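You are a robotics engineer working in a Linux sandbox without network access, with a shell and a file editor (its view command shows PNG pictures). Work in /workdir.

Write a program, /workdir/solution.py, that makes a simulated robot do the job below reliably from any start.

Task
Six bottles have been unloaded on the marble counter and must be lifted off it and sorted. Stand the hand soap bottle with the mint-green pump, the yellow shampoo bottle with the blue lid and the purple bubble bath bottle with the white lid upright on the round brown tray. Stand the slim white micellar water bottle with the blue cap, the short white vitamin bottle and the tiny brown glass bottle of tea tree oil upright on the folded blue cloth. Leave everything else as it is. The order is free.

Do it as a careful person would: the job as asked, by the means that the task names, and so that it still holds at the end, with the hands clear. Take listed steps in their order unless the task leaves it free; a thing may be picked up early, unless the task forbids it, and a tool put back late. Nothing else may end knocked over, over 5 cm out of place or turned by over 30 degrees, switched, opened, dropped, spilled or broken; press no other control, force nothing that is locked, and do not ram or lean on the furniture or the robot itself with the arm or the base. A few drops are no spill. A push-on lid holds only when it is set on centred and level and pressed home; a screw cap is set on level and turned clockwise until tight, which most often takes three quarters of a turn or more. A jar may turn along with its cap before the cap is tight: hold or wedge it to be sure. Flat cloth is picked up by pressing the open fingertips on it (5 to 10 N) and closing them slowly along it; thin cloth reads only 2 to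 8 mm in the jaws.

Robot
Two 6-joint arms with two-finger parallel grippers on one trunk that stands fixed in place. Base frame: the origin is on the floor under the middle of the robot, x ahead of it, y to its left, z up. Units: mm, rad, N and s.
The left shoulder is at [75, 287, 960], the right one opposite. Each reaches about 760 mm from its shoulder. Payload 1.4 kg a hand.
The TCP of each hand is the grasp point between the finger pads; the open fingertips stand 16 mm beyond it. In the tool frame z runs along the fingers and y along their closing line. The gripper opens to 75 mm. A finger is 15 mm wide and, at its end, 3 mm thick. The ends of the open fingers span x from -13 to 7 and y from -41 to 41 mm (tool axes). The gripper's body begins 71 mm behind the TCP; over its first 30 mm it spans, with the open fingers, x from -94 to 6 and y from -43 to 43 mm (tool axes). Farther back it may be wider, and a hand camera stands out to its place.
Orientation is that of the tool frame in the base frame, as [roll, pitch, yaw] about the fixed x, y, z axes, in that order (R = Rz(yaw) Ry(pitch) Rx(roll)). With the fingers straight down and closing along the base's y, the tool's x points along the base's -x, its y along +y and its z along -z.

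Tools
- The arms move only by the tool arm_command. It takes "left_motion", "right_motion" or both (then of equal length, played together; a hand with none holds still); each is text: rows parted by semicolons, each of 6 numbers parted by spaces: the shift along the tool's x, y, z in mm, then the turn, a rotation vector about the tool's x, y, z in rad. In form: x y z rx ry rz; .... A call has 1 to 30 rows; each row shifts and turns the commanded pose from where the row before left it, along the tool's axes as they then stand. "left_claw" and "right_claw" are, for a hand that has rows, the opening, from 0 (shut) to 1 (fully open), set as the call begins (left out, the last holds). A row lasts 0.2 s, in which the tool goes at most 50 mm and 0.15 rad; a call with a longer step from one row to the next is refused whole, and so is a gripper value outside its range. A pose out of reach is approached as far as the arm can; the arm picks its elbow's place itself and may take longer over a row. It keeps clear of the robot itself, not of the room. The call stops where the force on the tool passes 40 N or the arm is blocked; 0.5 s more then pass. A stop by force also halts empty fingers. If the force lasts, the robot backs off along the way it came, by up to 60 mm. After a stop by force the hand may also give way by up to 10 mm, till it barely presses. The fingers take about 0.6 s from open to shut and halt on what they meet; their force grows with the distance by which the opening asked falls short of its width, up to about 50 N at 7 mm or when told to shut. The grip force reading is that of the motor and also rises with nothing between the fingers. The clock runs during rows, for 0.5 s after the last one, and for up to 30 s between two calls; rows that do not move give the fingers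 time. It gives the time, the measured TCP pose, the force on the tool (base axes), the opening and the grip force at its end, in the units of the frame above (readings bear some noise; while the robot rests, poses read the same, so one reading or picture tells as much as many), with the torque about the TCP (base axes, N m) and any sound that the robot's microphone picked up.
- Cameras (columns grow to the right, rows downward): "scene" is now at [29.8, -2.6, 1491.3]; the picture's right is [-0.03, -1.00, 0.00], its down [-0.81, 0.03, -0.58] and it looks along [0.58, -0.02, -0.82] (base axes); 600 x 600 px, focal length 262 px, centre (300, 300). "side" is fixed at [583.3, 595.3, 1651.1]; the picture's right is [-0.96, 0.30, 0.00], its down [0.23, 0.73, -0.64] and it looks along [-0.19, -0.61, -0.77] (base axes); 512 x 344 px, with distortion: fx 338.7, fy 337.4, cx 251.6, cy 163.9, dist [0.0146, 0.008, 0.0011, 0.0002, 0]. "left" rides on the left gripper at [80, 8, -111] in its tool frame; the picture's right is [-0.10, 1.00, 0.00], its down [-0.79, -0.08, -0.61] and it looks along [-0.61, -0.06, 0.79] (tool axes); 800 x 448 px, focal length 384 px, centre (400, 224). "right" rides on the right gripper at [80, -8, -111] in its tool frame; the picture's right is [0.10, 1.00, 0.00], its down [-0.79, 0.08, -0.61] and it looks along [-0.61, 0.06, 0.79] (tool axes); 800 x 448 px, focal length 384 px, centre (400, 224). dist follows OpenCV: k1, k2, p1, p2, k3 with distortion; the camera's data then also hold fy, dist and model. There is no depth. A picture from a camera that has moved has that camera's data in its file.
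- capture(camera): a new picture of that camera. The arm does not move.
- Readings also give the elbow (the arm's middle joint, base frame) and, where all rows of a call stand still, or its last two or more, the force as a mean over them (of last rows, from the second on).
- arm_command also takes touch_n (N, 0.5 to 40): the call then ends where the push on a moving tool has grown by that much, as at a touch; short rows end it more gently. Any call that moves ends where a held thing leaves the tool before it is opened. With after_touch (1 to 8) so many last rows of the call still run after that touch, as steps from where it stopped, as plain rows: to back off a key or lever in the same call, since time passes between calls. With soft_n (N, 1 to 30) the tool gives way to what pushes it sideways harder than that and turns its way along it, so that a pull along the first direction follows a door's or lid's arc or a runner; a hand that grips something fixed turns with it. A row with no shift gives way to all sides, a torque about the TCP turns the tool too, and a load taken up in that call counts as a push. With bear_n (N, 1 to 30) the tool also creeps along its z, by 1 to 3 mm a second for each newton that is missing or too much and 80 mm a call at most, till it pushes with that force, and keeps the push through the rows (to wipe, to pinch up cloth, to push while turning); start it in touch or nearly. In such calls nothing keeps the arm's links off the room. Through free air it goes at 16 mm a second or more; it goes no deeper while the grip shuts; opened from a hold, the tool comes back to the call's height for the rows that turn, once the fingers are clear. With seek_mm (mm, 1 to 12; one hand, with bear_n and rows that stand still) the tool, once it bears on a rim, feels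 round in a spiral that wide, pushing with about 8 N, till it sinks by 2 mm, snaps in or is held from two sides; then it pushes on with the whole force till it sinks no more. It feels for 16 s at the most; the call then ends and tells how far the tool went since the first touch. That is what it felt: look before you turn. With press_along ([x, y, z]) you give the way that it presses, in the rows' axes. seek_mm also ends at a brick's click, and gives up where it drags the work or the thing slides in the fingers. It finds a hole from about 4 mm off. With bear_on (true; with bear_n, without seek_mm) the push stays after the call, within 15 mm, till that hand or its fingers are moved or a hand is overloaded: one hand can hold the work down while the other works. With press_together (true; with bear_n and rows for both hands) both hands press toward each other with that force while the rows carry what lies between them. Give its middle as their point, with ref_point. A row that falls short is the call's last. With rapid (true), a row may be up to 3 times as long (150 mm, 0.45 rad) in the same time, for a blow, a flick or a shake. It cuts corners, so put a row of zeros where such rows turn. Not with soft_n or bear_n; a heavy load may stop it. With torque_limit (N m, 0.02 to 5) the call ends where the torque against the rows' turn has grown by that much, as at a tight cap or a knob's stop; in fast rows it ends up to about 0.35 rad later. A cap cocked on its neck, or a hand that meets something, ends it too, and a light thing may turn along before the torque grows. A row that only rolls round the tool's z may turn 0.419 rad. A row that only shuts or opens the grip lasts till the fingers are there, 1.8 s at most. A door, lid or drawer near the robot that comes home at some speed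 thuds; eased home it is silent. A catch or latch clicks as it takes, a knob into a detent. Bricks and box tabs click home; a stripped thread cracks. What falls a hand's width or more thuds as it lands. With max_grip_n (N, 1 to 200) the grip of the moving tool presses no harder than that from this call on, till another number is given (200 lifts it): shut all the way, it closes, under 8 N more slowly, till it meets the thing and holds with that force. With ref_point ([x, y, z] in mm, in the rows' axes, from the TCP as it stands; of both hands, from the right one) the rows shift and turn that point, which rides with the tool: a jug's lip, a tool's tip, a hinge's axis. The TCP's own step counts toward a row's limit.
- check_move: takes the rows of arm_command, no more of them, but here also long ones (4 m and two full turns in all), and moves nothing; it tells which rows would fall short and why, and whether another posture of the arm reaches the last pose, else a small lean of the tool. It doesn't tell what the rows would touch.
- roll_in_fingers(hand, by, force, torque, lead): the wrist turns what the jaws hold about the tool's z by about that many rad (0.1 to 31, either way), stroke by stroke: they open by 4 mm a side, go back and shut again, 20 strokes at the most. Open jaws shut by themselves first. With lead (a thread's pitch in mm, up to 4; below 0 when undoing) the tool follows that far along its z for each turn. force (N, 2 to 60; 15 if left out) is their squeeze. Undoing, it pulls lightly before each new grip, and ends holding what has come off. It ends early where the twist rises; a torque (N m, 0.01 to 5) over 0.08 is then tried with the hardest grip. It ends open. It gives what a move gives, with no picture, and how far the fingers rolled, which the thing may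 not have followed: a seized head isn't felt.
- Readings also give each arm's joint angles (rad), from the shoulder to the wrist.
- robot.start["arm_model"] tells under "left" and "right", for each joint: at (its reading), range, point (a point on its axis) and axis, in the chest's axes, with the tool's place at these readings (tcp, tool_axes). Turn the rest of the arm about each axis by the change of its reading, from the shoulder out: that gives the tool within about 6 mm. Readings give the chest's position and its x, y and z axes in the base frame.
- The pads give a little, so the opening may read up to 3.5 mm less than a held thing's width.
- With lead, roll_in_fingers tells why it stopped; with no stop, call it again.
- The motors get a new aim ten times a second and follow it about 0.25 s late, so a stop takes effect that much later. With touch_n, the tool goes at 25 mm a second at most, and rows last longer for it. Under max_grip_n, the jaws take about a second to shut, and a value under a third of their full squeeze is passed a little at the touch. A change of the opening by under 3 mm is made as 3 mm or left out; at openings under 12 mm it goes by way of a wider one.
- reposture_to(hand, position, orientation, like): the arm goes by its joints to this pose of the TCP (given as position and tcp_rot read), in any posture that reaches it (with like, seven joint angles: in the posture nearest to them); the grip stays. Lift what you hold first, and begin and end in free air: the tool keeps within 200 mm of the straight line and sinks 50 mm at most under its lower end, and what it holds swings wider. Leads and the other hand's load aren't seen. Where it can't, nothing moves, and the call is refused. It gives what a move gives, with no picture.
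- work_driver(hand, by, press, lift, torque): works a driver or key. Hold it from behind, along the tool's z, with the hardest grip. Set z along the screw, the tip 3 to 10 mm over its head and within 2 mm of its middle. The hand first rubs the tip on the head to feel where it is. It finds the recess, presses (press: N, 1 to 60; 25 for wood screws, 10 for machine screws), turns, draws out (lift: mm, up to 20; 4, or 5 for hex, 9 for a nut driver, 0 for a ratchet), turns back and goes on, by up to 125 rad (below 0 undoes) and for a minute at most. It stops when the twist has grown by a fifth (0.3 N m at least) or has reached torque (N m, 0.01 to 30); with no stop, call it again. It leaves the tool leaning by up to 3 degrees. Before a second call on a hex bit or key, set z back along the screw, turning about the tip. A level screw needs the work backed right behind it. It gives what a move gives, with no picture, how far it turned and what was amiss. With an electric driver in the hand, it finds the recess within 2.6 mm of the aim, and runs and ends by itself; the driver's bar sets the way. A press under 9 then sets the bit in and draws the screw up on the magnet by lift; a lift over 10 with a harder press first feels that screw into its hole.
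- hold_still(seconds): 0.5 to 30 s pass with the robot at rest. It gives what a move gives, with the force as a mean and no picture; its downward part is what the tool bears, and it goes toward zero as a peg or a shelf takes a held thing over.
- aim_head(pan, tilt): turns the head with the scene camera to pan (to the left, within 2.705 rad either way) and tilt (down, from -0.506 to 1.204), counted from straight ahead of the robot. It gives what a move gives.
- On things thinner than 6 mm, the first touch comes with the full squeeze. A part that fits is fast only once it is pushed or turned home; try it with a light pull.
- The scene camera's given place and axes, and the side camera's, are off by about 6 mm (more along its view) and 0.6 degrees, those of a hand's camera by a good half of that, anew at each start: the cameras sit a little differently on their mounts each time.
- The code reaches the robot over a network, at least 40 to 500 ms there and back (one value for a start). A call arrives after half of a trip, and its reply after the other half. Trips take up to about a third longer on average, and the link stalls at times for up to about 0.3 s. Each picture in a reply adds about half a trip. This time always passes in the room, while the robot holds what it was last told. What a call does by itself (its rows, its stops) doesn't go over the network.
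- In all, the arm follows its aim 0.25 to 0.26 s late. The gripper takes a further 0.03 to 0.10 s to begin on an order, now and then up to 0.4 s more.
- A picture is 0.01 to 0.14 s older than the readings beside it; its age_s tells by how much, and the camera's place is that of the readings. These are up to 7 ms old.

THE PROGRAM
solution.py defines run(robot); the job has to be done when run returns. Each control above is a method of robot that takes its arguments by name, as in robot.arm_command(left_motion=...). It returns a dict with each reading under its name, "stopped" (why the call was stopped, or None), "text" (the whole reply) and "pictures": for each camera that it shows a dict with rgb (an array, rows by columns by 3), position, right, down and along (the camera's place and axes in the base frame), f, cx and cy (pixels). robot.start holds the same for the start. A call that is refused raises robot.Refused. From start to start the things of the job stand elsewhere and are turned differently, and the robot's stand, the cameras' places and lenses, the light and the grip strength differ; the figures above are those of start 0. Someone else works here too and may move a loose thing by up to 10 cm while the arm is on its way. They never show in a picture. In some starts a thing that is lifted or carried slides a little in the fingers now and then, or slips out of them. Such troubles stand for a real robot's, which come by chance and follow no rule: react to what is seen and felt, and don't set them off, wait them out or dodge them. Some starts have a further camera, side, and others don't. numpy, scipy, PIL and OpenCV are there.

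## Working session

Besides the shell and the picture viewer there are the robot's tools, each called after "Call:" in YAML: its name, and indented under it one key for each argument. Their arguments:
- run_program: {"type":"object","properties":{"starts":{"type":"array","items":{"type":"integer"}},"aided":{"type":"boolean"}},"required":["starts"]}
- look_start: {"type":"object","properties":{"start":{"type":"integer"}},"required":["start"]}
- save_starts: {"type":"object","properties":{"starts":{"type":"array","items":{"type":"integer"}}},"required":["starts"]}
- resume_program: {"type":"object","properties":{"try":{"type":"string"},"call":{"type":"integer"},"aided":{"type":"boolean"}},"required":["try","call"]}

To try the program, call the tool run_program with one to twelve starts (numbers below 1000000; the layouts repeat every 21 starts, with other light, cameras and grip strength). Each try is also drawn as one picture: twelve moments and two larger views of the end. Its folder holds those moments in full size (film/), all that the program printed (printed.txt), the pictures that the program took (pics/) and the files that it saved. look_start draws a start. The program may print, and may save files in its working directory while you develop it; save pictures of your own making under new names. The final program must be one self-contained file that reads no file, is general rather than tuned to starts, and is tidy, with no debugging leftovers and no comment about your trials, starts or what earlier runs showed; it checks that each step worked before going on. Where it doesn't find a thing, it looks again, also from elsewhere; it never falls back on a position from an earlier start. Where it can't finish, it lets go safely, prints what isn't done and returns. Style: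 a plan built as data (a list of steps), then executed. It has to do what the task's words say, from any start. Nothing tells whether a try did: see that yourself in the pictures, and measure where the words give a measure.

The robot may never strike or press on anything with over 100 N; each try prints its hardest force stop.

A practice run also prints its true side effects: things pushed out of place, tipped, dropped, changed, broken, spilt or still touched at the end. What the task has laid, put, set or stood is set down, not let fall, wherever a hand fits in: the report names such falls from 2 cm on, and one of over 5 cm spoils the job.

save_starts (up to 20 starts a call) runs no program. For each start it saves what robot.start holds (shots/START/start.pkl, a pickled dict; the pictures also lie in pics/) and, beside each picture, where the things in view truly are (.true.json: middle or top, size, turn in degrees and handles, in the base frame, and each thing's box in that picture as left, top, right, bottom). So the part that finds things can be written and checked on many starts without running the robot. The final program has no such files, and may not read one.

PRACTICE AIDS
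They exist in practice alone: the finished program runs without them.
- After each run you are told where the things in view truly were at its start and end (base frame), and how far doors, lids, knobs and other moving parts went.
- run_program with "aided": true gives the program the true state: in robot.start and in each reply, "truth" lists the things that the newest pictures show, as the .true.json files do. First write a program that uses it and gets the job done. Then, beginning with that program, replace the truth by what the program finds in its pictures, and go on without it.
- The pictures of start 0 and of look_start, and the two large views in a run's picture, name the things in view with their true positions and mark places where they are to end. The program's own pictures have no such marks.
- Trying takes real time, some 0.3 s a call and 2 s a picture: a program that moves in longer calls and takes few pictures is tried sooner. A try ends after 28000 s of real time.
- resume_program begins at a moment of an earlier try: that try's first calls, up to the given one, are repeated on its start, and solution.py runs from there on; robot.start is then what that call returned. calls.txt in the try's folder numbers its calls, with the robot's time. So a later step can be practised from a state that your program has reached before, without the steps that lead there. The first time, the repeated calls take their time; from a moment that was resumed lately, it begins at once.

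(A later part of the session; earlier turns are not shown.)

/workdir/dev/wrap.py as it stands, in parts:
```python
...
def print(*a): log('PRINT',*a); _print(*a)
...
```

Call:
run_program:
  starts: [53,54,55,56,57,58,59,60,61,62,73]

```text
start 53: the program ran to its end; ended at 365 s after 280 calls; force stops 0; side effects: none; picture: runs/016_start53/film.png
truly, at the start (base frame, mm): hand soap bottle middle [570.0, -350.0, 867.0], turned -90.0 degrees; round tray top [630.0, -140.0, 804.0], turned -90.0 degrees; junior shampoo bottle middle [404.0, -331.0, 897.0], turned 26.0 degrees; bubble bath bottle middle [432.0, -189.0, 888.0], turned 120.0 degrees; oil dropper bottle middle [430.0, 50.0, 840.0], turned -90.0 degrees; folded cleaning cloth middle [619.0, 151.0, 810.0], turned 50.0 degrees; pill bottle middle [471.0, 328.0, 848.0], turned 15.0 degrees; micellar water bottle middle [556.0, 367.0, 866.0], turned -46.0 degrees; junior shampoo bottle flip lid middle [404.0, -331.0, 1000.0], turned to -0.0 degrees (shut 0.0, open 150.0); lid middle [430.0, 50.0, 874.0], turned -90.0 degrees; basin downlight switch middle [440.0, -598.0, 1200.0], turned to 5.0 degrees (shut -5.0, open 5.0); bubble bath bottle flip lid middle [432.0, -189.0, 980.0], turned to -0.0 degrees (shut 0.0, open 150.0); lid middle [471.0, 328.0, 890.0], turned 15.0 degrees; soap pump middle [570.0, -348.0, 976.0], slid to -0.0 (shut 0.0, open 12.0); pump collar middle [570.0, -350.0, 879.0], turned -90.0 degrees; right towel ring middle [298.0, -490.0, 657.0], turned to 0.0 degrees (shut 0.0, open 90.0)
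truly, at the end (base frame, mm): hand soap bottle middle [576.0, -159.0, 871.0], turned -69.0 degrees; round tray top [630.0, -140.0, 804.0], turned -90.0 degrees; junior shampoo bottle middle [678.0, -184.0, 901.0], turned 42.0 degrees; bubble bath bottle middle [651.0, -82.0, 892.0], turned 123.0 degrees; oil dropper bottle middle [656.0, 183.0, 860.0], turned -63.0 degrees; folded cleaning cloth middle [624.0, 150.0, 810.0], turned 51.0 degrees; pill bottle middle [635.0, 108.0, 868.0], turned -4.0 degrees; micellar water bottle middle [579.0, 163.0, 887.0], turned -63.0 degrees; soap pump middle [574.0, -157.0, 980.0], slid to -0.0 (shut 0.0, open 12.0); basin downlight switch middle [440.0, -598.0, 1200.0], turned to 5.0 degrees (shut -5.0, open 5.0); pump collar middle [576.0, -159.0, 883.0], turned -69.0 degrees; junior shampoo bottle flip lid middle [679.0, -185.0, 1004.0], turned to -0.0 degrees (shut 0.0, open 150.0); bubble bath bottle flip lid middle [651.0, -82.0, 984.0], turned to -0.0 degrees (shut 0.0, open 150.0); lid middle [579.0, 163.0, 948.0], turned -63.0 degrees
truly, parts that move: junior shampoo bottle flip lid turns from 0 (shut) to 150 (open) degrees: -0 at the start, -0 to 0.1 on the way, -0 at the end; basin downlight switch turns from -5 (shut) to 5 (open) degrees: 5 at the start, 5 to 5 on the way, 5 at the end; bubble bath bottle flip lid turns from 0 (shut) to 150 (open) degrees: -0 at the start, -0 to 0.2 on the way, -0 at the end; soap pump slides from 0 (shut) to 12 (open) mm: -0 at the start, -0 to -0 on the way, -0 at the end; right towel ring turns from 0 (shut) to 90 (open) degrees: 0 at the start, 0 to 0 on the way, 0 at the end; top drawer unit drawer slides from 0 (shut) to 333 (open) mm: 0 at the start, 0 to 0 on the way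, 0 at the end
All six bottles stand in their places.

start 54: the program ran to its end; ended at 437 s after 296 calls; force stops 0; side effects: none; picture: runs/016_start54/film.png
truly, at the start (base frame, mm): hand soap bottle middle [570.0, -350.0, 867.0], turned -90.0 degrees; round tray top [630.0, -140.0, 804.0], turned -90.0 degrees; junior shampoo bottle middle [392.0, -200.0, 897.0], turned 8.0 degrees; bubble bath bottle middle [389.0, -28.0, 888.0], turned -28.0 degrees; oil dropper bottle middle [430.0, 50.0, 840.0], turned -90.0 degrees; folded cleaning cloth middle [608.0, 139.0, 810.0], turned 117.0 degrees; pill bottle middle [408.0, 225.0, 848.0], turned -51.0 degrees; micellar water bottle middle [511.0, 422.0, 866.0], turned 131.0 degrees; bubble bath bottle flip lid middle [389.0, -28.0, 980.0], turned to -0.0 degrees (shut 0.0, open 150.0); lid middle [430.0, 50.0, 874.0], turned -90.0 degrees; lid middle [408.0, 225.0, 890.0], turned -51.0 degrees; junior shampoo bottle flip lid middle [392.0, -200.0, 1000.0], turned to -0.0 degrees (shut 0.0, open 150.0); basin downlight switch middle [440.0, -598.0, 1200.0], turned to 5.0 degrees (shut -5.0, open 5.0); soap pump middle [570.0, -348.0, 976.0], slid to -0.0 (shut 0.0, open 12.0); pump collar middle [570.0, -350.0, 879.0], turned -90.0 degrees; right towel ring middle [298.0, -490.0, 657.0], turned to 0.0 degrees (shut 0.0, open 90.0)
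truly, at the end (base frame, mm): hand soap bottle middle [581.0, -157.0, 871.0], turned -69.0 degrees; round tray top [630.0, -140.0, 804.0], turned -90.0 degrees; junior shampoo bottle middle [646.0, -80.0, 901.0], turned 11.0 degrees; bubble bath bottle middle [681.0, -178.0, 892.0], turned -57.0 degrees; oil dropper bottle middle [621.0, 93.0, 860.0], turned -65.0 degrees; folded cleaning cloth middle [613.0, 137.0, 810.0], turned 117.0 degrees; pill bottle middle [567.0, 149.0, 868.0], turned -46.0 degrees; micellar water bottle middle [640.0, 169.0, 887.0], turned 83.0 degrees; basin downlight switch middle [440.0, -598.0, 1200.0], turned to 5.0 degrees (shut -5.0, open 5.0); soap pump middle [580.0, -156.0, 980.0], slid to -0.0 (shut 0.0, open 12.0); pump collar middle [581.0, -157.0, 883.0], turned -69.0 degrees; bubble bath bottle flip lid middle [681.0, -178.0, 984.0], turned to -0.0 degrees (shut 0.0, open 150.0); junior shampoo bottle flip lid middle [647.0, -80.0, 1004.0], turned to -0.0 degrees (shut 0.0, open 150.0); right towel ring middle [298.0, -490.0, 657.0], turned to 0.0 degrees (shut 0.0, open 90.0)
truly, parts that move: bubble bath bottle flip lid turns from 0 (shut) to 150 (open) degrees: -0 at the start, -0 to 0.1 on the way, -0 at the end; junior shampoo bottle flip lid turns from 0 (shut) to 150 (open) degrees: -0 at the start, -0 to -0 on the way, -0 at the end; basin downlight switch turns from -5 (shut) to 5 (open) degrees: 5 at the start, 5 to 5 on the way, 5 at the end; soap pump slides from 0 (shut) to 12 (open) mm: -0 at the start, -0 to -0 on the way, -0 at the end; right towel ring turns from 0 (shut) to 90 (open) degrees: 0 at the start, 0 to 0 on the way, 0 at the end; top drawer unit drawer slides from 0 (shut) to 333 (open) mm: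 0 at the start, 0 to 0 on the way, 0 at the end; left towel ring turns from 0 (shut) to 90 (open) degrees: 0 at the start, 0 to 0 on the way, 0 at the end
All six bottles stand in their places.

start 55: the program ran to its end; ended at 340 s after 280 calls; force stops 0; side effects: none; picture: runs/016_start55/film.png
truly, at the start (base frame, mm): hand soap bottle middle [570.0, -300.0, 867.0], turned -90.0 degrees; round tray top [630.0, -90.0, 804.0], turned -90.0 degrees; junior shampoo bottle middle [395.0, -294.0, 897.0], turned -72.0 degrees; bubble bath bottle middle [421.0, -145.0, 888.0], turned -6.0 degrees; oil dropper bottle middle [430.0, 100.0, 840.0], turned -90.0 degrees; folded cleaning cloth middle [620.0, 170.0, 810.0], turned -90.0 degrees; pill bottle middle [462.0, 307.0, 848.0], turned -131.0 degrees; micellar water bottle middle [551.0, 310.0, 866.0], turned 102.0 degrees; junior shampoo bottle flip lid middle [395.0, -294.0, 1000.0], turned to -0.0 degrees (shut 0.0, open 150.0); lid middle [430.0, 100.0, 874.0], turned -90.0 degrees; lid middle [462.0, 307.0, 890.0], turned -131.0 degrees; basin downlight switch middle [440.0, -548.0, 1200.0], turned to 5.0 degrees (shut -5.0, open 5.0); lid middle [551.0, 310.0, 927.0], turned 102.0 degrees; soap pump middle [569.0, -298.0, 976.0], slid to -0.0 (shut 0.0, open 12.0); bubble bath bottle flip lid middle [421.0, -145.0, 980.0], turned to -0.0 degrees (shut 0.0, open 150.0); pump collar middle [570.0, -300.0, 879.0], turned -90.0 degrees
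truly, at the end (base frame, mm): hand soap bottle middle [581.0, -108.0, 871.0], turned -70.0 degrees; round tray top [630.0, -90.0, 804.0], turned -90.0 degrees; junior shampoo bottle middle [681.0, -129.0, 901.0], turned -57.0 degrees; bubble bath bottle middle [642.0, -26.0, 892.0], turned -4.0 degrees; oil dropper bottle middle [658.0, 200.0, 860.0], turned -70.0 degrees; folded cleaning cloth middle [625.0, 169.0, 810.0], turned -90.0 degrees; pill bottle middle [645.0, 123.0, 868.0], turned -151.0 degrees; micellar water bottle middle [587.0, 176.0, 887.0], turned 89.0 degrees; basin downlight switch middle [440.0, -548.0, 1200.0], turned to 5.0 degrees (shut -5.0, open 5.0); soap pump middle [580.0, -106.0, 980.0], slid to -0.0 (shut 0.0, open 12.0); pump collar middle [581.0, -108.0, 883.0], turned -70.0 degrees; junior shampoo bottle flip lid middle [681.0, -129.0, 1004.0], turned to -0.0 degrees (shut 0.0, open 150.0); right towel ring middle [298.0, -440.0, 657.0], turned to 0.0 degrees (shut 0.0, open 90.0); lid middle [587.0, 176.0, 948.0], turned 89.0 degrees
truly, parts that move: junior shampoo bottle flip lid turns from 0 (shut) to 150 (open) degrees: -0 at the start, -0 to 0.3 on the way, -0 at the end; basin downlight switch turns from -5 (shut) to 5 (open) degrees: 5 at the start, 5 to 5 on the way, 5 at the end; soap pump slides from 0 (shut) to 12 (open) mm: -0 at the start, -0 to -0 on the way, -0 at the end; bubble bath bottle flip lid turns from 0 (shut) to 150 (open) degrees: -0 at the start, -0 to -0 on the way, -0 at the end; right towel ring turns from 0 (shut) to 90 (open) degrees: 0 at the start, 0 to 0 on the way, 0 at the end; top drawer unit drawer slides from 0 (shut) to 333 (open) mm: 0 at the start, 0 to 0 on the way, 0 at the end
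All six bottles stand in their places.

start 56: the program ran to its end; ended at 382 s after 289 calls; force stops 0; side effects: none; picture: runs/016_start56/film.png
truly, at the start (base frame, mm): hand soap bottle middle [570.0, -400.0, 867.0], turned -90.0 degrees; round tray top [630.0, -190.0, 804.0], turned -90.0 degrees; junior shampoo bottle middle [451.0, -432.0, 897.0], turned 10.0 degrees; bubble bath bottle middle [439.0, -134.0, 888.0], turned 131.0 degrees; oil dropper bottle middle [430.0, 0.0, 840.0], turned -90.0 degrees; folded cleaning cloth middle [666.0, 160.0, 810.0], turned -149.0 degrees; pill bottle middle [384.0, 175.0, 848.0], turned 175.0 degrees; micellar water bottle middle [452.0, 237.0, 866.0], turned 7.0 degrees; lid middle [384.0, 175.0, 890.0], turned 175.0 degrees; junior shampoo bottle flip lid middle [451.0, -432.0, 1000.0], turned to -0.0 degrees (shut 0.0, open 150.0); lid middle [430.0, 0.0, 874.0], turned -90.0 degrees; room lights switch middle [354.0, -648.0, 1200.0], turned to 5.0 degrees (shut -5.0, open 5.0); lid middle [452.0, 237.0, 927.0], turned 7.0 degrees; bubble bath bottle flip lid middle [439.0, -134.0, 980.0], turned to -0.0 degrees (shut 0.0, open 150.0); basin downlight switch middle [440.0, -648.0, 1200.0], turned to 5.0 degrees (shut -5.0, open 5.0); soap pump middle [569.0, -398.0, 976.0], slid to -0.0 (shut 0.0, open 12.0)
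truly, at the end (base frame, mm): hand soap bottle middle [583.0, -202.0, 871.0], turned -68.0 degrees; round tray top [630.0, -190.0, 804.0], turned -90.0 degrees; junior shampoo bottle middle [672.0, -236.0, 901.0], turned 34.0 degrees; bubble bath bottle middle [654.0, -131.0, 892.0], turned 124.0 degrees; oil dropper bottle middle [686.0, 111.0, 860.0], turned -69.0 degrees; folded cleaning cloth middle [670.0, 159.0, 810.0], turned -149.0 degrees; pill bottle middle [627.0, 166.0, 868.0], turned -156.0 degrees; micellar water bottle middle [705.0, 192.0, 887.0], turned 48.0 degrees; soap pump middle [582.0, -200.0, 980.0], slid to -0.0 (shut 0.0, open 12.0); pump collar middle [583.0, -202.0, 883.0], turned -68.0 degrees; room lights switch middle [354.0, -648.0, 1200.0], turned to 5.0 degrees (shut -5.0, open 5.0); basin downlight switch middle [440.0, -648.0, 1200.0], turned to 5.0 degrees (shut -5.0, open 5.0); junior shampoo bottle flip lid middle [672.0, -236.0, 1004.0], turned to -0.0 degrees (shut 0.0, open 150.0); bubble bath bottle flip lid middle [654.0, -130.0, 984.0], turned to -0.0 degrees (shut 0.0, open 150.0); round tray middle [630.0, -190.0, 812.0], turned -90.0 degrees
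truly, parts that move: junior shampoo bottle flip lid turns from 0 (shut) to 150 (open) degrees: -0 at the start, -0 to -0 on the way, -0 at the end; room lights switch turns from -5 (shut) to 5 (open) degrees: 5 at the start, 5 to 5 on the way, 5 at the end; bubble bath bottle flip lid turns from 0 (shut) to 150 (open) degrees: -0 at the start, -0 to 0.1 on the way, -0 at the end; basin downlight switch turns from -5 (shut) to 5 (open) degrees: 5 at the start, 5 to 5 on the way, 5 at the end; soap pump slides from 0 (shut) to 12 (open) mm: -0 at the start, -0 to -0 on the way, -0 at the end; right towel ring turns from 0 (shut) to 90 (open) degrees: 0 at the start, 0 to 0 on the way, 0 at the end; top drawer unit drawer slides from 0 (shut) to 333 (open) mm: 0 at the start, 0 to 0 on the way, 0 at the end
All six bottles stand in their places.

start 57: the program ran to its end; ended at 353 s after 292 calls; force stops 0; side effects: none; picture: runs/016_start57/film.png
truly, at the start (base frame, mm): hand soap bottle middle [570.0, -350.0, 867.0], turned -90.0 degrees; round tray top [630.0, -140.0, 804.0], turned -90.0 degrees; junior shampoo bottle middle [415.0, -383.0, 897.0], turned 173.0 degrees; bubble bath bottle middle [376.0, -191.0, 888.0], turned 112.0 degrees; oil dropper bottle middle [430.0, 50.0, 840.0], turned -90.0 degrees; folded cleaning cloth middle [628.0, 130.0, 810.0], turned 122.0 degrees; pill bottle middle [436.0, 161.0, 848.0], turned 79.0 degrees; micellar water bottle middle [439.0, 372.0, 866.0], turned -171.0 degrees; junior shampoo bottle flip lid middle [415.0, -383.0, 1000.0], turned to -0.0 degrees (shut 0.0, open 150.0); lid middle [436.0, 161.0, 890.0], turned 79.0 degrees; lid middle [430.0, 50.0, 874.0], turned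 -90.0 degrees; room lights switch middle [354.0, -598.0, 1200.0], turned to 5.0 degrees (shut -5.0, open 5.0); basin downlight switch middle [440.0, -598.0, 1200.0], turned to 5.0 degrees (shut -5.0, open 5.0); bubble bath bottle flip lid middle [376.0, -191.0, 980.0], turned to -0.0 degrees (shut 0.0, open 150.0); soap pump middle [569.0, -348.0, 976.0], slid to -0.0 (shut 0.0, open 12.0); lid middle [439.0, 372.0, 927.0], turned -171.0 degrees
truly, at the end (base frame, mm): hand soap bottle middle [580.0, -157.0, 871.0], turned -69.0 degrees; round tray top [630.0, -140.0, 804.0], turned -90.0 degrees; junior shampoo bottle middle [678.0, -181.0, 901.0], turned -163.0 degrees; bubble bath bottle middle [647.0, -84.0, 892.0], turned 113.0 degrees; oil dropper bottle middle [639.0, 83.0, 860.0], turned -71.0 degrees; folded cleaning cloth middle [634.0, 129.0, 810.0], turned 123.0 degrees; pill bottle middle [669.0, 155.0, 868.0], turned 87.0 degrees; micellar water bottle middle [590.0, 140.0, 887.0], turned 161.0 degrees; room lights switch middle [354.0, -598.0, 1200.0], turned to 5.0 degrees (shut -5.0, open 5.0); basin downlight switch middle [440.0, -598.0, 1200.0], turned to 5.0 degrees (shut -5.0, open 5.0); soap pump middle [579.0, -155.0, 980.0], slid to -0.0 (shut 0.0, open 12.0); pump collar middle [580.0, -157.0, 883.0], turned -69.0 degrees; junior shampoo bottle flip lid middle [678.0, -181.0, 1004.0], turned to -0.0 degrees (shut 0.0, open 150.0); bubble bath bottle flip lid middle [648.0, -84.0, 984.0], turned to -0.0 degrees (shut 0.0, open 150.0); right towel ring middle [298.0, -490.0, 657.0], turned to 0.0 degrees (shut 0.0, open 90.0)
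truly, parts that move: junior shampoo bottle flip lid turns from 0 (shut) to 150 (open) degrees: -0 at the start, -0 to -0 on the way, -0 at the end; room lights switch turns from -5 (shut) to 5 (open) degrees: 5 at the start, 5 to 5 on the way, 5 at the end; basin downlight switch turns from -5 (shut) to 5 (open) degrees: 5 at the start, 5 to 5 on the way, 5 at the end; bubble bath bottle flip lid turns from 0 (shut) to 150 (open) degrees: -0 at the start, -0 to 0.2 on the way, -0 at the end; soap pump slides from 0 (shut) to 12 (open) mm: -0 at the start, -0 to -0 on the way, -0 at the end; right towel ring turns from 0 (shut) to 90 (open) degrees: 0 at the start, 0 to 0 on the way, 0 at the end; top drawer unit drawer slides from 0 (shut) to 333 (open) mm: 0 at the start, 0 to 0 on the way, 0 at the end
All six bottles stand in their places.

start 58: the program ran to its end; ended at 383 s after 295 calls; force stops 0; side effects: none; picture: runs/016_start58/film.png
truly, at the start (base frame, mm): hand soap bottle middle [620.0, -350.0, 867.0], turned -90.0 degrees; round tray top [680.0, -140.0, 804.0], turned -90.0 degrees; junior shampoo bottle middle [471.0, -367.0, 897.0], turned 121.0 degrees; bubble bath bottle middle [425.0, -164.0, 888.0], turned -110.0 degrees; oil dropper bottle middle [480.0, 50.0, 840.0], turned -90.0 degrees; folded cleaning cloth middle [684.0, 130.0, 810.0], turned 171.0 degrees; pill bottle middle [432.0, 208.0, 848.0], turned -168.0 degrees; micellar water bottle middle [528.0, 356.0, 866.0], turned -83.0 degrees; lid middle [432.0, 208.0, 890.0], turned -168.0 degrees; junior shampoo bottle flip lid middle [471.0, -367.0, 1000.0], turned to -0.0 degrees (shut 0.0, open 150.0); room lights switch middle [404.0, -598.0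, 1200.0], turned to 5.0 degrees (shut -5.0, open 5.0); lid middle [480.0, 50.0, 874.0], turned -90.0 degrees; basin downlight switch middle [490.0, -598.0, 1200.0], turned to 5.0 degrees (shut -5.0, open 5.0); bubble bath bottle flip lid middle [425.0, -164.0, 980.0], turned to -0.0 degrees (shut 0.0, open 150.0); lid middle [528.0, 356.0, 927.0], turned -83.0 degrees; right towel ring middle [348.0, -490.0, 657.0], turned to 0.0 degrees (shut 0.0, open 90.0)
truly, at the end (base frame, mm): hand soap bottle middle [626.0, -158.0, 871.0], turned -71.0 degrees; round tray top [680.0, -140.0, 804.0], turned -90.0 degrees; junior shampoo bottle middle [726.0, -184.0, 901.0], turned 141.0 degrees; bubble bath bottle middle [694.0, -76.0, 892.0], turned -111.0 degrees; oil dropper bottle middle [696.0, 83.0, 860.0], turned -78.0 degrees; folded cleaning cloth middle [686.0, 130.0, 810.0], turned 171.0 degrees; pill bottle middle [720.0, 156.0, 868.0], turned -166.0 degrees; micellar water bottle middle [646.0, 142.0, 887.0], turned -106.0 degrees; room lights switch middle [404.0, -598.0, 1200.0], turned to 5.0 degrees (shut -5.0, open 5.0); basin downlight switch middle [490.0, -598.0, 1200.0], turned to 5.0 degrees (shut -5.0, open 5.0); soap pump middle [624.0, -156.0, 980.0], slid to -0.0 (shut 0.0, open 12.0); pump collar middle [626.0, -158.0, 883.0], turned -71.0 degrees; right towel ring middle [348.0, -490.0, 657.0], turned to 0.0 degrees (shut 0.0, open 90.0)
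truly, parts that move: junior shampoo bottle flip lid turns from 0 (shut) to 150 (open) degrees: -0 at the start, -0 to 0.1 on the way, -0 at the end; room lights switch turns from -5 (shut) to 5 (open) degrees: 5 at the start, 5 to 5 on the way, 5 at the end; basin downlight switch turns from -5 (shut) to 5 (open) degrees: 5 at the start, 5 to 5 on the way, 5 at the end; bubble bath bottle flip lid turns from 0 (shut) to 150 (open) degrees: -0 at the start, -0 to 0.1 on the way, -0 at the end; right towel ring turns from 0 (shut) to 90 (open) degrees: 0 at the start, 0 to 0 on the way, 0 at the end; soap pump slides from 0 (shut) to 12 (open) mm: -0 at the start, -0 to -0 on the way, -0 at the end; top drawer unit drawer slides from 0 (shut) to 333 (open) mm: 0 at the start, 0 to 0 on the way, 0 at the end
All six bottles stand in their places.

start 59: the program ran to its end; ended at 392 s after 287 calls; force stops 0; side effects: none; picture: runs/016_start59/film.png
truly, at the start (base frame, mm): hand soap bottle middle [570.0, -350.0, 867.0], turned -90.0 degrees; round tray top [630.0, -140.0, 804.0], turned -90.0 degrees; junior shampoo bottle middle [412.0, -253.0, 897.0], turned 97.0 degrees; bubble bath bottle middle [392.0, -18.0, 888.0], turned 145.0 degrees; oil dropper bottle middle [430.0, 50.0, 840.0], turned -90.0 degrees; folded cleaning cloth middle [620.0, 120.0, 810.0], turned -90.0 degrees; pill bottle middle [406.0, 116.0, 848.0], turned 39.0 degrees; micellar water bottle middle [602.0, 286.0, 866.0], turned -103.0 degrees; lid middle [406.0, 116.0, 890.0], turned 39.0 degrees; bubble bath bottle flip lid middle [392.0, -18.0, 980.0], turned to -0.0 degrees (shut 0.0, open 150.0); lid middle [430.0, 50.0, 874.0], turned -90.0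 degrees; junior shampoo bottle flip lid middle [412.0, -253.0, 1000.0], turned to -0.0 degrees (shut 0.0, open 150.0); basin downlight switch middle [440.0, -598.0, 1200.0], turned to 5.0 degrees (shut -5.0, open 5.0); soap pump middle [569.0, -348.0, 976.0], slid to -0.0 (shut 0.0, open 12.0); pump collar middle [570.0, -350.0, 879.0], turned -90.0 degrees; lid middle [602.0, 286.0, 927.0], turned -103.0 degrees
truly, at the end (base frame, mm): hand soap bottle middle [580.0, -157.0, 871.0], turned -69.0 degrees; round tray top [630.0, -140.0, 804.0], turned -90.0 degrees; junior shampoo bottle middle [649.0, -81.0, 901.0], turned 109.0 degrees; bubble bath bottle middle [674.0, -181.0, 892.0], turned 116.0 degrees; oil dropper bottle middle [641.0, 69.0, 860.0], turned -78.0 degrees; folded cleaning cloth middle [627.0, 118.0, 810.0], turned -89.0 degrees; pill bottle middle [667.0, 145.0, 868.0], turned 54.0 degrees; micellar water bottle middle [589.0, 128.0, 887.0], turned -120.0 degrees; basin downlight switch middle [440.0, -598.0, 1200.0], turned to 5.0 degrees (shut -5.0, open 5.0); soap pump middle [578.0, -156.0, 980.0], slid to -0.0 (shut 0.0, open 12.0); pump collar middle [580.0, -157.0, 883.0], turned -69.0 degrees; bubble bath bottle flip lid middle [674.0, -181.0, 984.0], turned to -0.0 degrees (shut 0.0, open 150.0); junior shampoo bottle flip lid middle [650.0, -81.0, 1004.0], turned to -0.0 degrees (shut 0.0, open 150.0); right towel ring middle [298.0, -490.0, 657.0], turned to 0.0 degrees (shut 0.0, open 90.0)
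truly, parts that move: bubble bath bottle flip lid turns from 0 (shut) to 150 (open) degrees: -0 at the start, -0 to 0.1 on the way, -0 at the end; junior shampoo bottle flip lid turns from 0 (shut) to 150 (open) degrees: -0 at the start, -0 to 0.2 on the way, -0 at the end; basin downlight switch turns from -5 (shut) to 5 (open) degrees: 5 at the start, 5 to 5 on the way, 5 at the end; soap pump slides from 0 (shut) to 12 (open) mm: -0 at the start, -0 to -0 on the way, -0 at the end; right towel ring turns from 0 (shut) to 90 (open) degrees: 0 at the start, 0 to 0 on the way, 0 at the end; top drawer unit drawer slides from 0 (shut) to 333 (open) mm: 0 at the start, 0 to 0 on the way, 0 at the end
All six bottles stand in their places.

start 60: the program ran to its end; ended at 406 s after 277 calls; force stops 0; side effects: none; picture: runs/016_start60/film.png
truly, at the start (base frame, mm): hand soap bottle middle [570.0, -350.0, 867.0], turned -90.0 degrees; round tray top [630.0, -140.0, 804.0], turned -90.0 degrees; junior shampoo bottle middle [431.0, -414.0, 897.0], turned -72.0 degrees; bubble bath bottle middle [431.0, -229.0, 888.0], turned -127.0 degrees; oil dropper bottle middle [430.0, 50.0, 840.0], turned -90.0 degrees; folded cleaning cloth middle [611.0, 135.0, 810.0], turned 108.0 degrees; pill bottle middle [418.0, 143.0, 848.0], turned -34.0 degrees; micellar water bottle middle [519.0, 278.0, 866.0], turned -179.0 degrees; junior shampoo bottle flip lid middle [431.0, -414.0, 1000.0], turned to -0.0 degrees (shut 0.0, open 150.0); lid middle [418.0, 143.0, 890.0], turned -34.0 degrees; lid middle [430.0, 50.0, 874.0], turned -90.0 degrees; basin downlight switch middle [440.0, -598.0, 1200.0], turned to 5.0 degrees (shut -5.0, open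 5.0); bubble bath bottle flip lid middle [431.0, -229.0, 980.0], turned to -0.0 degrees (shut 0.0, open 150.0); lid middle [519.0, 278.0, 927.0], turned -179.0 degrees; soap pump middle [569.0, -348.0, 976.0], slid to -0.0 (shut 0.0, open 12.0); pump collar middle [570.0, -350.0, 879.0], turned -90.0 degrees
truly, at the end (base frame, mm): hand soap bottle middle [579.0, -157.0, 871.0], turned -69.0 degrees; round tray top [630.0, -140.0, 804.0], turned -90.0 degrees; junior shampoo bottle middle [678.0, -182.0, 901.0], turned -45.0 degrees; bubble bath bottle middle [640.0, -81.0, 892.0], turned -113.0 degrees; oil dropper bottle middle [622.0, 89.0, 860.0], turned -67.0 degrees; folded cleaning cloth middle [614.0, 134.0, 810.0], turned 108.0 degrees; pill bottle middle [648.0, 163.0, 868.0], turned -23.0 degrees; micellar water bottle middle [570.0, 145.0, 887.0], turned 167.0 degrees; basin downlight switch middle [440.0, -598.0, 1200.0], turned to 5.0 degrees (shut -5.0, open 5.0); soap pump middle [577.0, -156.0, 980.0], slid to -0.0 (shut 0.0, open 12.0); pump collar middle [579.0, -157.0, 883.0], turned -69.0 degrees; junior shampoo bottle flip lid middle [678.0, -183.0, 1004.0], turned to -0.0 degrees (shut 0.0, open 150.0); bubble bath bottle flip lid middle [640.0, -81.0, 984.0], turned to -0.0 degrees (shut 0.0, open 150.0); lid middle [570.0, 145.0, 948.0], turned 167.0 degrees; right towel ring middle [298.0, -490.0, 657.0], turned to 0.0 degrees (shut 0.0, open 90.0)
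truly, parts that move: junior shampoo bottle flip lid turns from 0 (shut) to 150 (open) degrees: -0 at the start, -0 to 0.1 on the way, -0 at the end; basin downlight switch turns from -5 (shut) to 5 (open) degrees: 5 at the start, 5 to 5 on the way, 5 at the end; bubble bath bottle flip lid turns from 0 (shut) to 150 (open) degrees: -0 at the start, -0 to -0 on the way, -0 at the end; soap pump slides from 0 (shut) to 12 (open) mm: -0 at the start, -0 to -0 on the way, -0 at the end; right towel ring turns from 0 (shut) to 90 (open) degrees: 0 at the start, 0 to 0 on the way, 0 at the end; room lights switch turns from -5 (shut) to 5 (open) degrees: 5 at the start, 5 to 5 on the way, 5 at the end; top drawer unit drawer slides from 0 (shut) to 333 (open) mm: 0 at the start, 0 to 0 on the way, 0 at the end
All six bottles stand in their places.

start 61: the program ran to its end; ended at 382 s after 282 calls; force stops 0; side effects: none; picture: runs/016_start61/film.png
truly, at the start (base frame, mm): hand soap bottle middle [570.0, -350.0, 867.0], turned -90.0 degrees; round tray top [630.0, -140.0, 804.0], turned -90.0 degrees; junior shampoo bottle middle [446.0, -311.0, 897.0], turned -97.0 degrees; bubble bath bottle middle [403.0, -74.0, 888.0], turned 22.0 degrees; oil dropper bottle middle [430.0, 50.0, 840.0], turned -90.0 degrees; folded cleaning cloth middle [615.0, 152.0, 810.0], turned -97.0 degrees; pill bottle middle [463.0, 277.0, 848.0], turned 92.0 degrees; micellar water bottle middle [521.0, 408.0, 866.0], turned -27.0 degrees; junior shampoo bottle flip lid middle [446.0, -311.0, 1000.0], turned to -0.0 degrees (shut 0.0, open 150.0); bubble bath bottle flip lid middle [403.0, -74.0, 980.0], turned to -0.0 degrees (shut 0.0, open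 150.0); lid middle [430.0, 50.0, 874.0], turned -90.0 degrees; room lights switch middle [354.0, -598.0, 1200.0], turned to 5.0 degrees (shut -5.0, open 5.0); lid middle [463.0, 277.0, 890.0], turned 92.0 degrees; soap pump middle [569.0, -348.0, 976.0], slid to -0.0 (shut 0.0, open 12.0); pump collar middle [570.0, -350.0, 879.0], turned -90.0 degrees; right towel ring middle [298.0, -490.0, 657.0], turned to 0.0 degrees (shut 0.0, open 90.0)
truly, at the end (base frame, mm): hand soap bottle middle [575.0, -158.0, 871.0], turned -69.0 degrees; round tray top [630.0, -140.0, 804.0], turned -90.0 degrees; junior shampoo bottle middle [645.0, -81.0, 901.0], turned -75.0 degrees; bubble bath bottle middle [672.0, -183.0, 892.0], turned -1.0 degrees; oil dropper bottle middle [635.0, 102.0, 860.0], turned -75.0 degrees; folded cleaning cloth middle [622.0, 150.0, 810.0], turned -97.0 degrees; pill bottle middle [652.0, 183.0, 868.0], turned 84.0 degrees; micellar water bottle middle [580.0, 160.0, 887.0], turned -56.0 degrees; room lights switch middle [354.0, -598.0, 1200.0], turned to 5.0 degrees (shut -5.0, open 5.0); soap pump middle [574.0, -156.0, 980.0], slid to -0.0 (shut 0.0, open 12.0); pump collar middle [575.0, -158.0, 883.0], turned -69.0 degrees; bubble bath bottle flip lid middle [672.0, -183.0, 984.0], turned to -0.0 degrees (shut 0.0, open 150.0); junior shampoo bottle flip lid middle [645.0, -81.0, 1004.0], turned to -0.0 degrees (shut 0.0, open 150.0); lid middle [580.0, 160.0, 948.0], turned -56.0 degrees; right towel ring middle [298.0, -490.0, 657.0], turned to 0.0 degrees (shut 0.0, open 90.0)
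truly, parts that move: junior shampoo bottle flip lid turns from 0 (shut) to 150 (open) degrees: -0 at the start, -0 to 0.2 on the way, -0 at the end; bubble bath bottle flip lid turns from 0 (shut) to 150 (open) degrees: -0 at the start, -0 to -0 on the way, -0 at the end; room lights switch turns from -5 (shut) to 5 (open) degrees: 5 at the start, 5 to 5 on the way, 5 at the end; soap pump slides from 0 (shut) to 12 (open) mm: -0 at the start, -0 to -0 on the way, -0 at the end; right towel ring turns from 0 (shut) to 90 (open) degrees: 0 at the start, 0 to 0 on the way, 0 at the end; top drawer unit drawer slides from 0 (shut) to 333 (open) mm: 0 at the start, 0 to 0 on the way, 0 at the end
All six bottles stand in their places.

start 62: the program ran to its end; ended at 355 s after 288 calls; force stops 0; side effects: none; picture: runs/016_start62/film.png
truly, at the start (base frame, mm): hand soap bottle middle [620.0, -400.0, 867.0], turned -90.0 degrees; round tray top [680.0, -190.0, 804.0], turned -90.0 degrees; junior shampoo bottle middle [431.0, -326.0, 897.0], turned -144.0 degrees; bubble bath bottle middle [450.0, -92.0, 888.0], turned -102.0 degrees; oil dropper bottle middle [480.0, 0.0, 840.0], turned -90.0 degrees; folded cleaning cloth middle [678.0, 126.0, 810.0], turned 163.0 degrees; pill bottle middle [462.0, 208.0, 848.0], turned 57.0 degrees; micellar water bottle middle [578.0, 308.0, 866.0], turned -35.0 degrees; junior shampoo bottle flip lid middle [431.0, -326.0, 1000.0], turned to -0.0 degrees (shut 0.0, open 150.0); lid middle [462.0, 208.0, 890.0], turned 57.0 degrees; bubble bath bottle flip lid middle [450.0, -92.0, 980.0], turned to -0.0 degrees (shut 0.0, open 150.0); room lights switch middle [404.0, -648.0, 1200.0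], turned to 5.0 degrees (shut -5.0, open 5.0); lid middle [480.0, 0.0, 874.0], turned -90.0 degrees; basin downlight switch middle [490.0, -648.0, 1200.0], turned to 5.0 degrees (shut -5.0, open 5.0); soap pump middle [619.0, -398.0, 976.0], slid to -0.0 (shut 0.0, open 12.0); right towel ring middle [348.0, -540.0, 657.0], turned to 0.0 degrees (shut 0.0, open 90.0)
truly, at the end (base frame, mm): hand soap bottle middle [623.0, -202.0, 871.0], turned -70.0 degrees; round tray top [680.0, -190.0, 804.0], turned -90.0 degrees; junior shampoo bottle middle [700.0, -132.0, 901.0], turned -119.0 degrees; bubble bath bottle middle [719.0, -236.0, 892.0], turned -124.0 degrees; oil dropper bottle middle [692.0, 76.0, 860.0], turned -74.0 degrees; folded cleaning cloth middle [681.0, 125.0, 810.0], turned 163.0 degrees; pill bottle middle [717.0, 149.0, 868.0], turned 58.0 degrees; micellar water bottle middle [639.0, 132.0, 887.0], turned -52.0 degrees; soap pump middle [622.0, -201.0, 980.0], slid to -0.0 (shut 0.0, open 12.0); room lights switch middle [404.0, -648.0, 1200.0], turned to 5.0 degrees (shut -5.0, open 5.0); pump collar middle [623.0, -202.0, 883.0], turned -70.0 degrees; basin downlight switch middle [490.0, -648.0, 1200.0], turned to 5.0 degrees (shut -5.0, open 5.0); bubble bath bottle flip lid middle [719.0, -236.0, 984.0], turned to -0.0 degrees (shut 0.0, open 150.0); junior shampoo bottle flip lid middle [699.0, -132.0, 1004.0], turned to -0.0 degrees (shut 0.0, open 150.0)
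truly, parts that move: junior shampoo bottle flip lid turns from 0 (shut) to 150 (open) degrees: -0 at the start, -0 to 0.1 on the way, -0 at the end; bubble bath bottle flip lid turns from 0 (shut) to 150 (open) degrees: -0 at the start, -0 to 0.1 on the way, -0 at the end; room lights switch turns from -5 (shut) to 5 (open) degrees: 5 at the start, 5 to 5 on the way, 5 at the end; basin downlight switch turns from -5 (shut) to 5 (open) degrees: 5 at the start, 5 to 5 on the way, 5 at the end; soap pump slides from 0 (shut) to 12 (open) mm: -0 at the start, -0 to -0 on the way, -0 at the end; right towel ring turns from 0 (shut) to 90 (open) degrees: 0 at the start, 0 to 0 on the way, 0 at the end; top drawer unit drawer slides from 0 (shut) to 333 (open) mm: 0 at the start, 0 to 0 on the way, 0 at the end
All six bottles stand in their places.

start 73: the program ran to its end; ended at 470 s after 340 calls; force stops 0; side effects: none; picture: runs/016_start73/film.png
truly, at the start (base frame, mm): hand soap bottle middle [620.0, -400.0, 867.0], turned -90.0 degrees; round tray top [680.0, -190.0, 804.0], turned -90.0 degrees; junior shampoo bottle middle [530.0, -443.0, 897.0], turned -111.0 degrees; bubble bath bottle middle [438.0, -145.0, 888.0], turned 105.0 degrees; oil dropper bottle middle [480.0, 0.0, 840.0], turned -90.0 degrees; folded cleaning cloth middle [685.0, 74.0, 810.0], turned -105.0 degrees; pill bottle middle [432.0, 176.0, 848.0], turned -117.0 degrees; micellar water bottle middle [574.0, 240.0, 866.0], turned -58.0 degrees; lid middle [432.0, 176.0, 890.0], turned -117.0 degrees; lid middle [480.0, 0.0, 874.0], turned -90.0 degrees; bubble bath bottle flip lid middle [438.0, -145.0, 980.0], turned to -0.0 degrees (shut 0.0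, open 150.0); junior shampoo bottle flip lid middle [530.0, -443.0, 1000.0], turned to -0.0 degrees (shut 0.0, open 150.0); lid middle [574.0, 240.0, 927.0], turned -58.0 degrees; right towel ring middle [348.0, -540.0, 657.0], turned to 0.0 degrees (shut 0.0, open 90.0); soap pump middle [619.0, -398.0, 976.0], slid to -0.0 (shut 0.0, open 12.0); pump collar middle [620.0, -400.0, 879.0], turned -90.0 degrees
truly, at the end (base frame, mm): hand soap bottle middle [630.0, -200.0, 871.0], turned -69.0 degrees; round tray top [680.0, -190.0, 804.0], turned -90.0 degrees; junior shampoo bottle middle [725.0, -236.0, 901.0], turned -89.0 degrees; bubble bath bottle middle [707.0, -131.0, 892.0], turned 98.0 degrees; oil dropper bottle middle [650.0, 84.0, 860.0], turned -75.0 degrees; folded cleaning cloth middle [689.0, 73.0, 810.0], turned -106.0 degrees; pill bottle middle [702.0, 23.0, 868.0], turned -112.0 degrees; micellar water bottle middle [727.0, 98.0, 887.0], turned -58.0 degrees; soap pump middle [629.0, -198.0, 980.0], slid to -0.0 (shut 0.0, open 12.0); pump collar middle [630.0, -200.0, 883.0], turned -69.0 degrees; junior shampoo bottle flip lid middle [724.0, -236.0, 1004.0], turned to -0.0 degrees (shut 0.0, open 150.0)
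truly, parts that move: bubble bath bottle flip lid turns from 0 (shut) to 150 (open) degrees: -0 at the start, -0 to 0.2 on the way, -0 at the end; junior shampoo bottle flip lid turns from 0 (shut) to 150 (open) degrees: -0 at the start, -0 to 0.3 on the way, -0 at the end; right towel ring turns from 0 (shut) to 90 (open) degrees: 0 at the start, 0 to 0 on the way, 0 at the end; soap pump slides from 0 (shut) to 12 (open) mm: -0 at the start, -0 to -0 on the way, -0 at the end; left linen cupboard door turns from 0 (shut) to 108 (open) degrees: 0 at the start, 0 to 0 on the way, 0 at the end; top drawer unit drawer slides from 0 (shut) to 333 (open) mm: 0 at the start, 0 to 0 on the way, 0 at the end; basin downlight switch turns from -5 (shut) to 5 (open) degrees: 5 at the start, 5 to 5 on the way, 5 at the end
All six bottles stand in their places.
```

View /workdir/runs/016_start73/film.png

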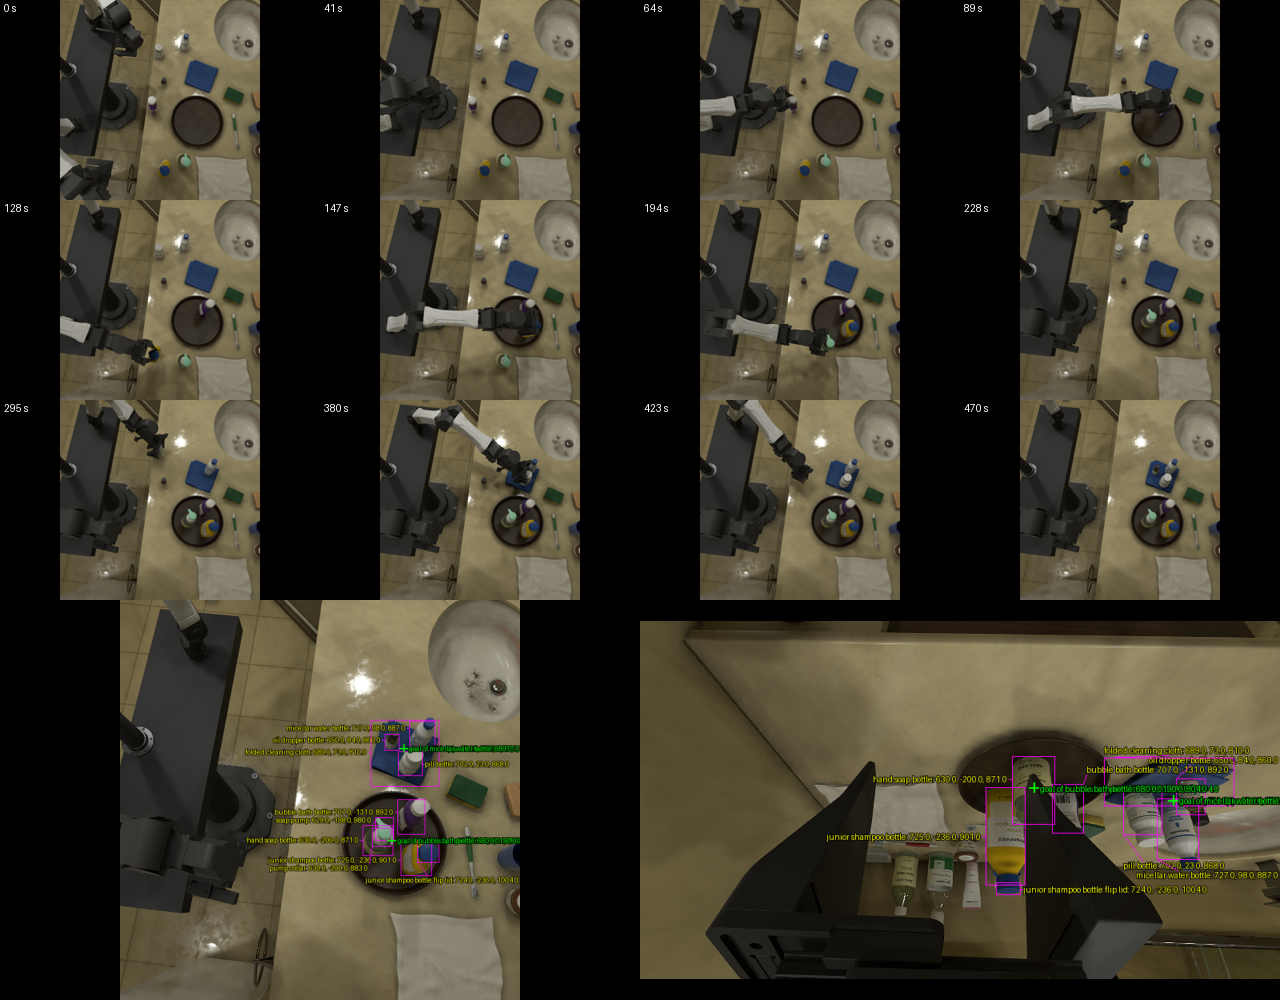

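```bash
cd /workdir; python - <<'E'
from PIL import Image
import glob
fs=sorted(glob.glob('runs/016_*/film.png')); print(Image.open(fs[0]).size, len(fs))
print(Image.open(sorted(glob.glob('runs/016_start53/film/*'))[-1]).size, sorted(glob.glob('runs/016_start53/film/*')))
E
grep -n "log(\|open(\|import \|truth\|pickle" solution.py; grep -n "#" solution.py | grep -v "# ---" | wc -l; grep -in "trial\|start [0-9]\|earlier run\|debug\|todo" solution.py; cat runs/016_*/printed.txt | sort | uniq -c; grep -il "heard\|stopped" runs/016_*/calls.txt; head -5 runs/016_start73/calls.txt | cut -c1-200
```

```text
(1280, 1000) 11
(640, 400) ['runs/016_start53/film/00_0s.png', 'runs/016_start53/film/01_28s.png', 'runs/016_start53/film/02_51s.png', 'runs/016_start53/film/03_67s.png', 'runs/016_start53/film/04_93s.png', 'runs/016_start53/film/05_111s.png', 'runs/016_start53/film/06_143s.png', 'runs/016_start53/film/07_168s.png', 'runs/016_start53/film/08_205s.png', 'runs/016_start53/film/09_246s.png', 'runs/016_start53/film/10_300s.png', 'runs/016_start53/film/11_365s.png']
11:import itertools
12:from contextlib import suppress
13:from dataclasses import dataclass
14:from typing import Callable
16:import cv2
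17:import numpy as np
18:from scipy.spatial.transform import Rotation
386:        red, green, blue = np.moveaxis(np.log(self.image + 10), -1, 0)
428:        logs = np.log(cv2.GaussianBlur(self.image, (0, 0), 3.0, sigmaY=1.5) + 10)
51
     11 All six bottles stand in their places.
1 2.9 s arm_command
2 3.1 s capture
3 8.7 s arm_command
4 8.9 s capture
5 14.3 s arm_command
```

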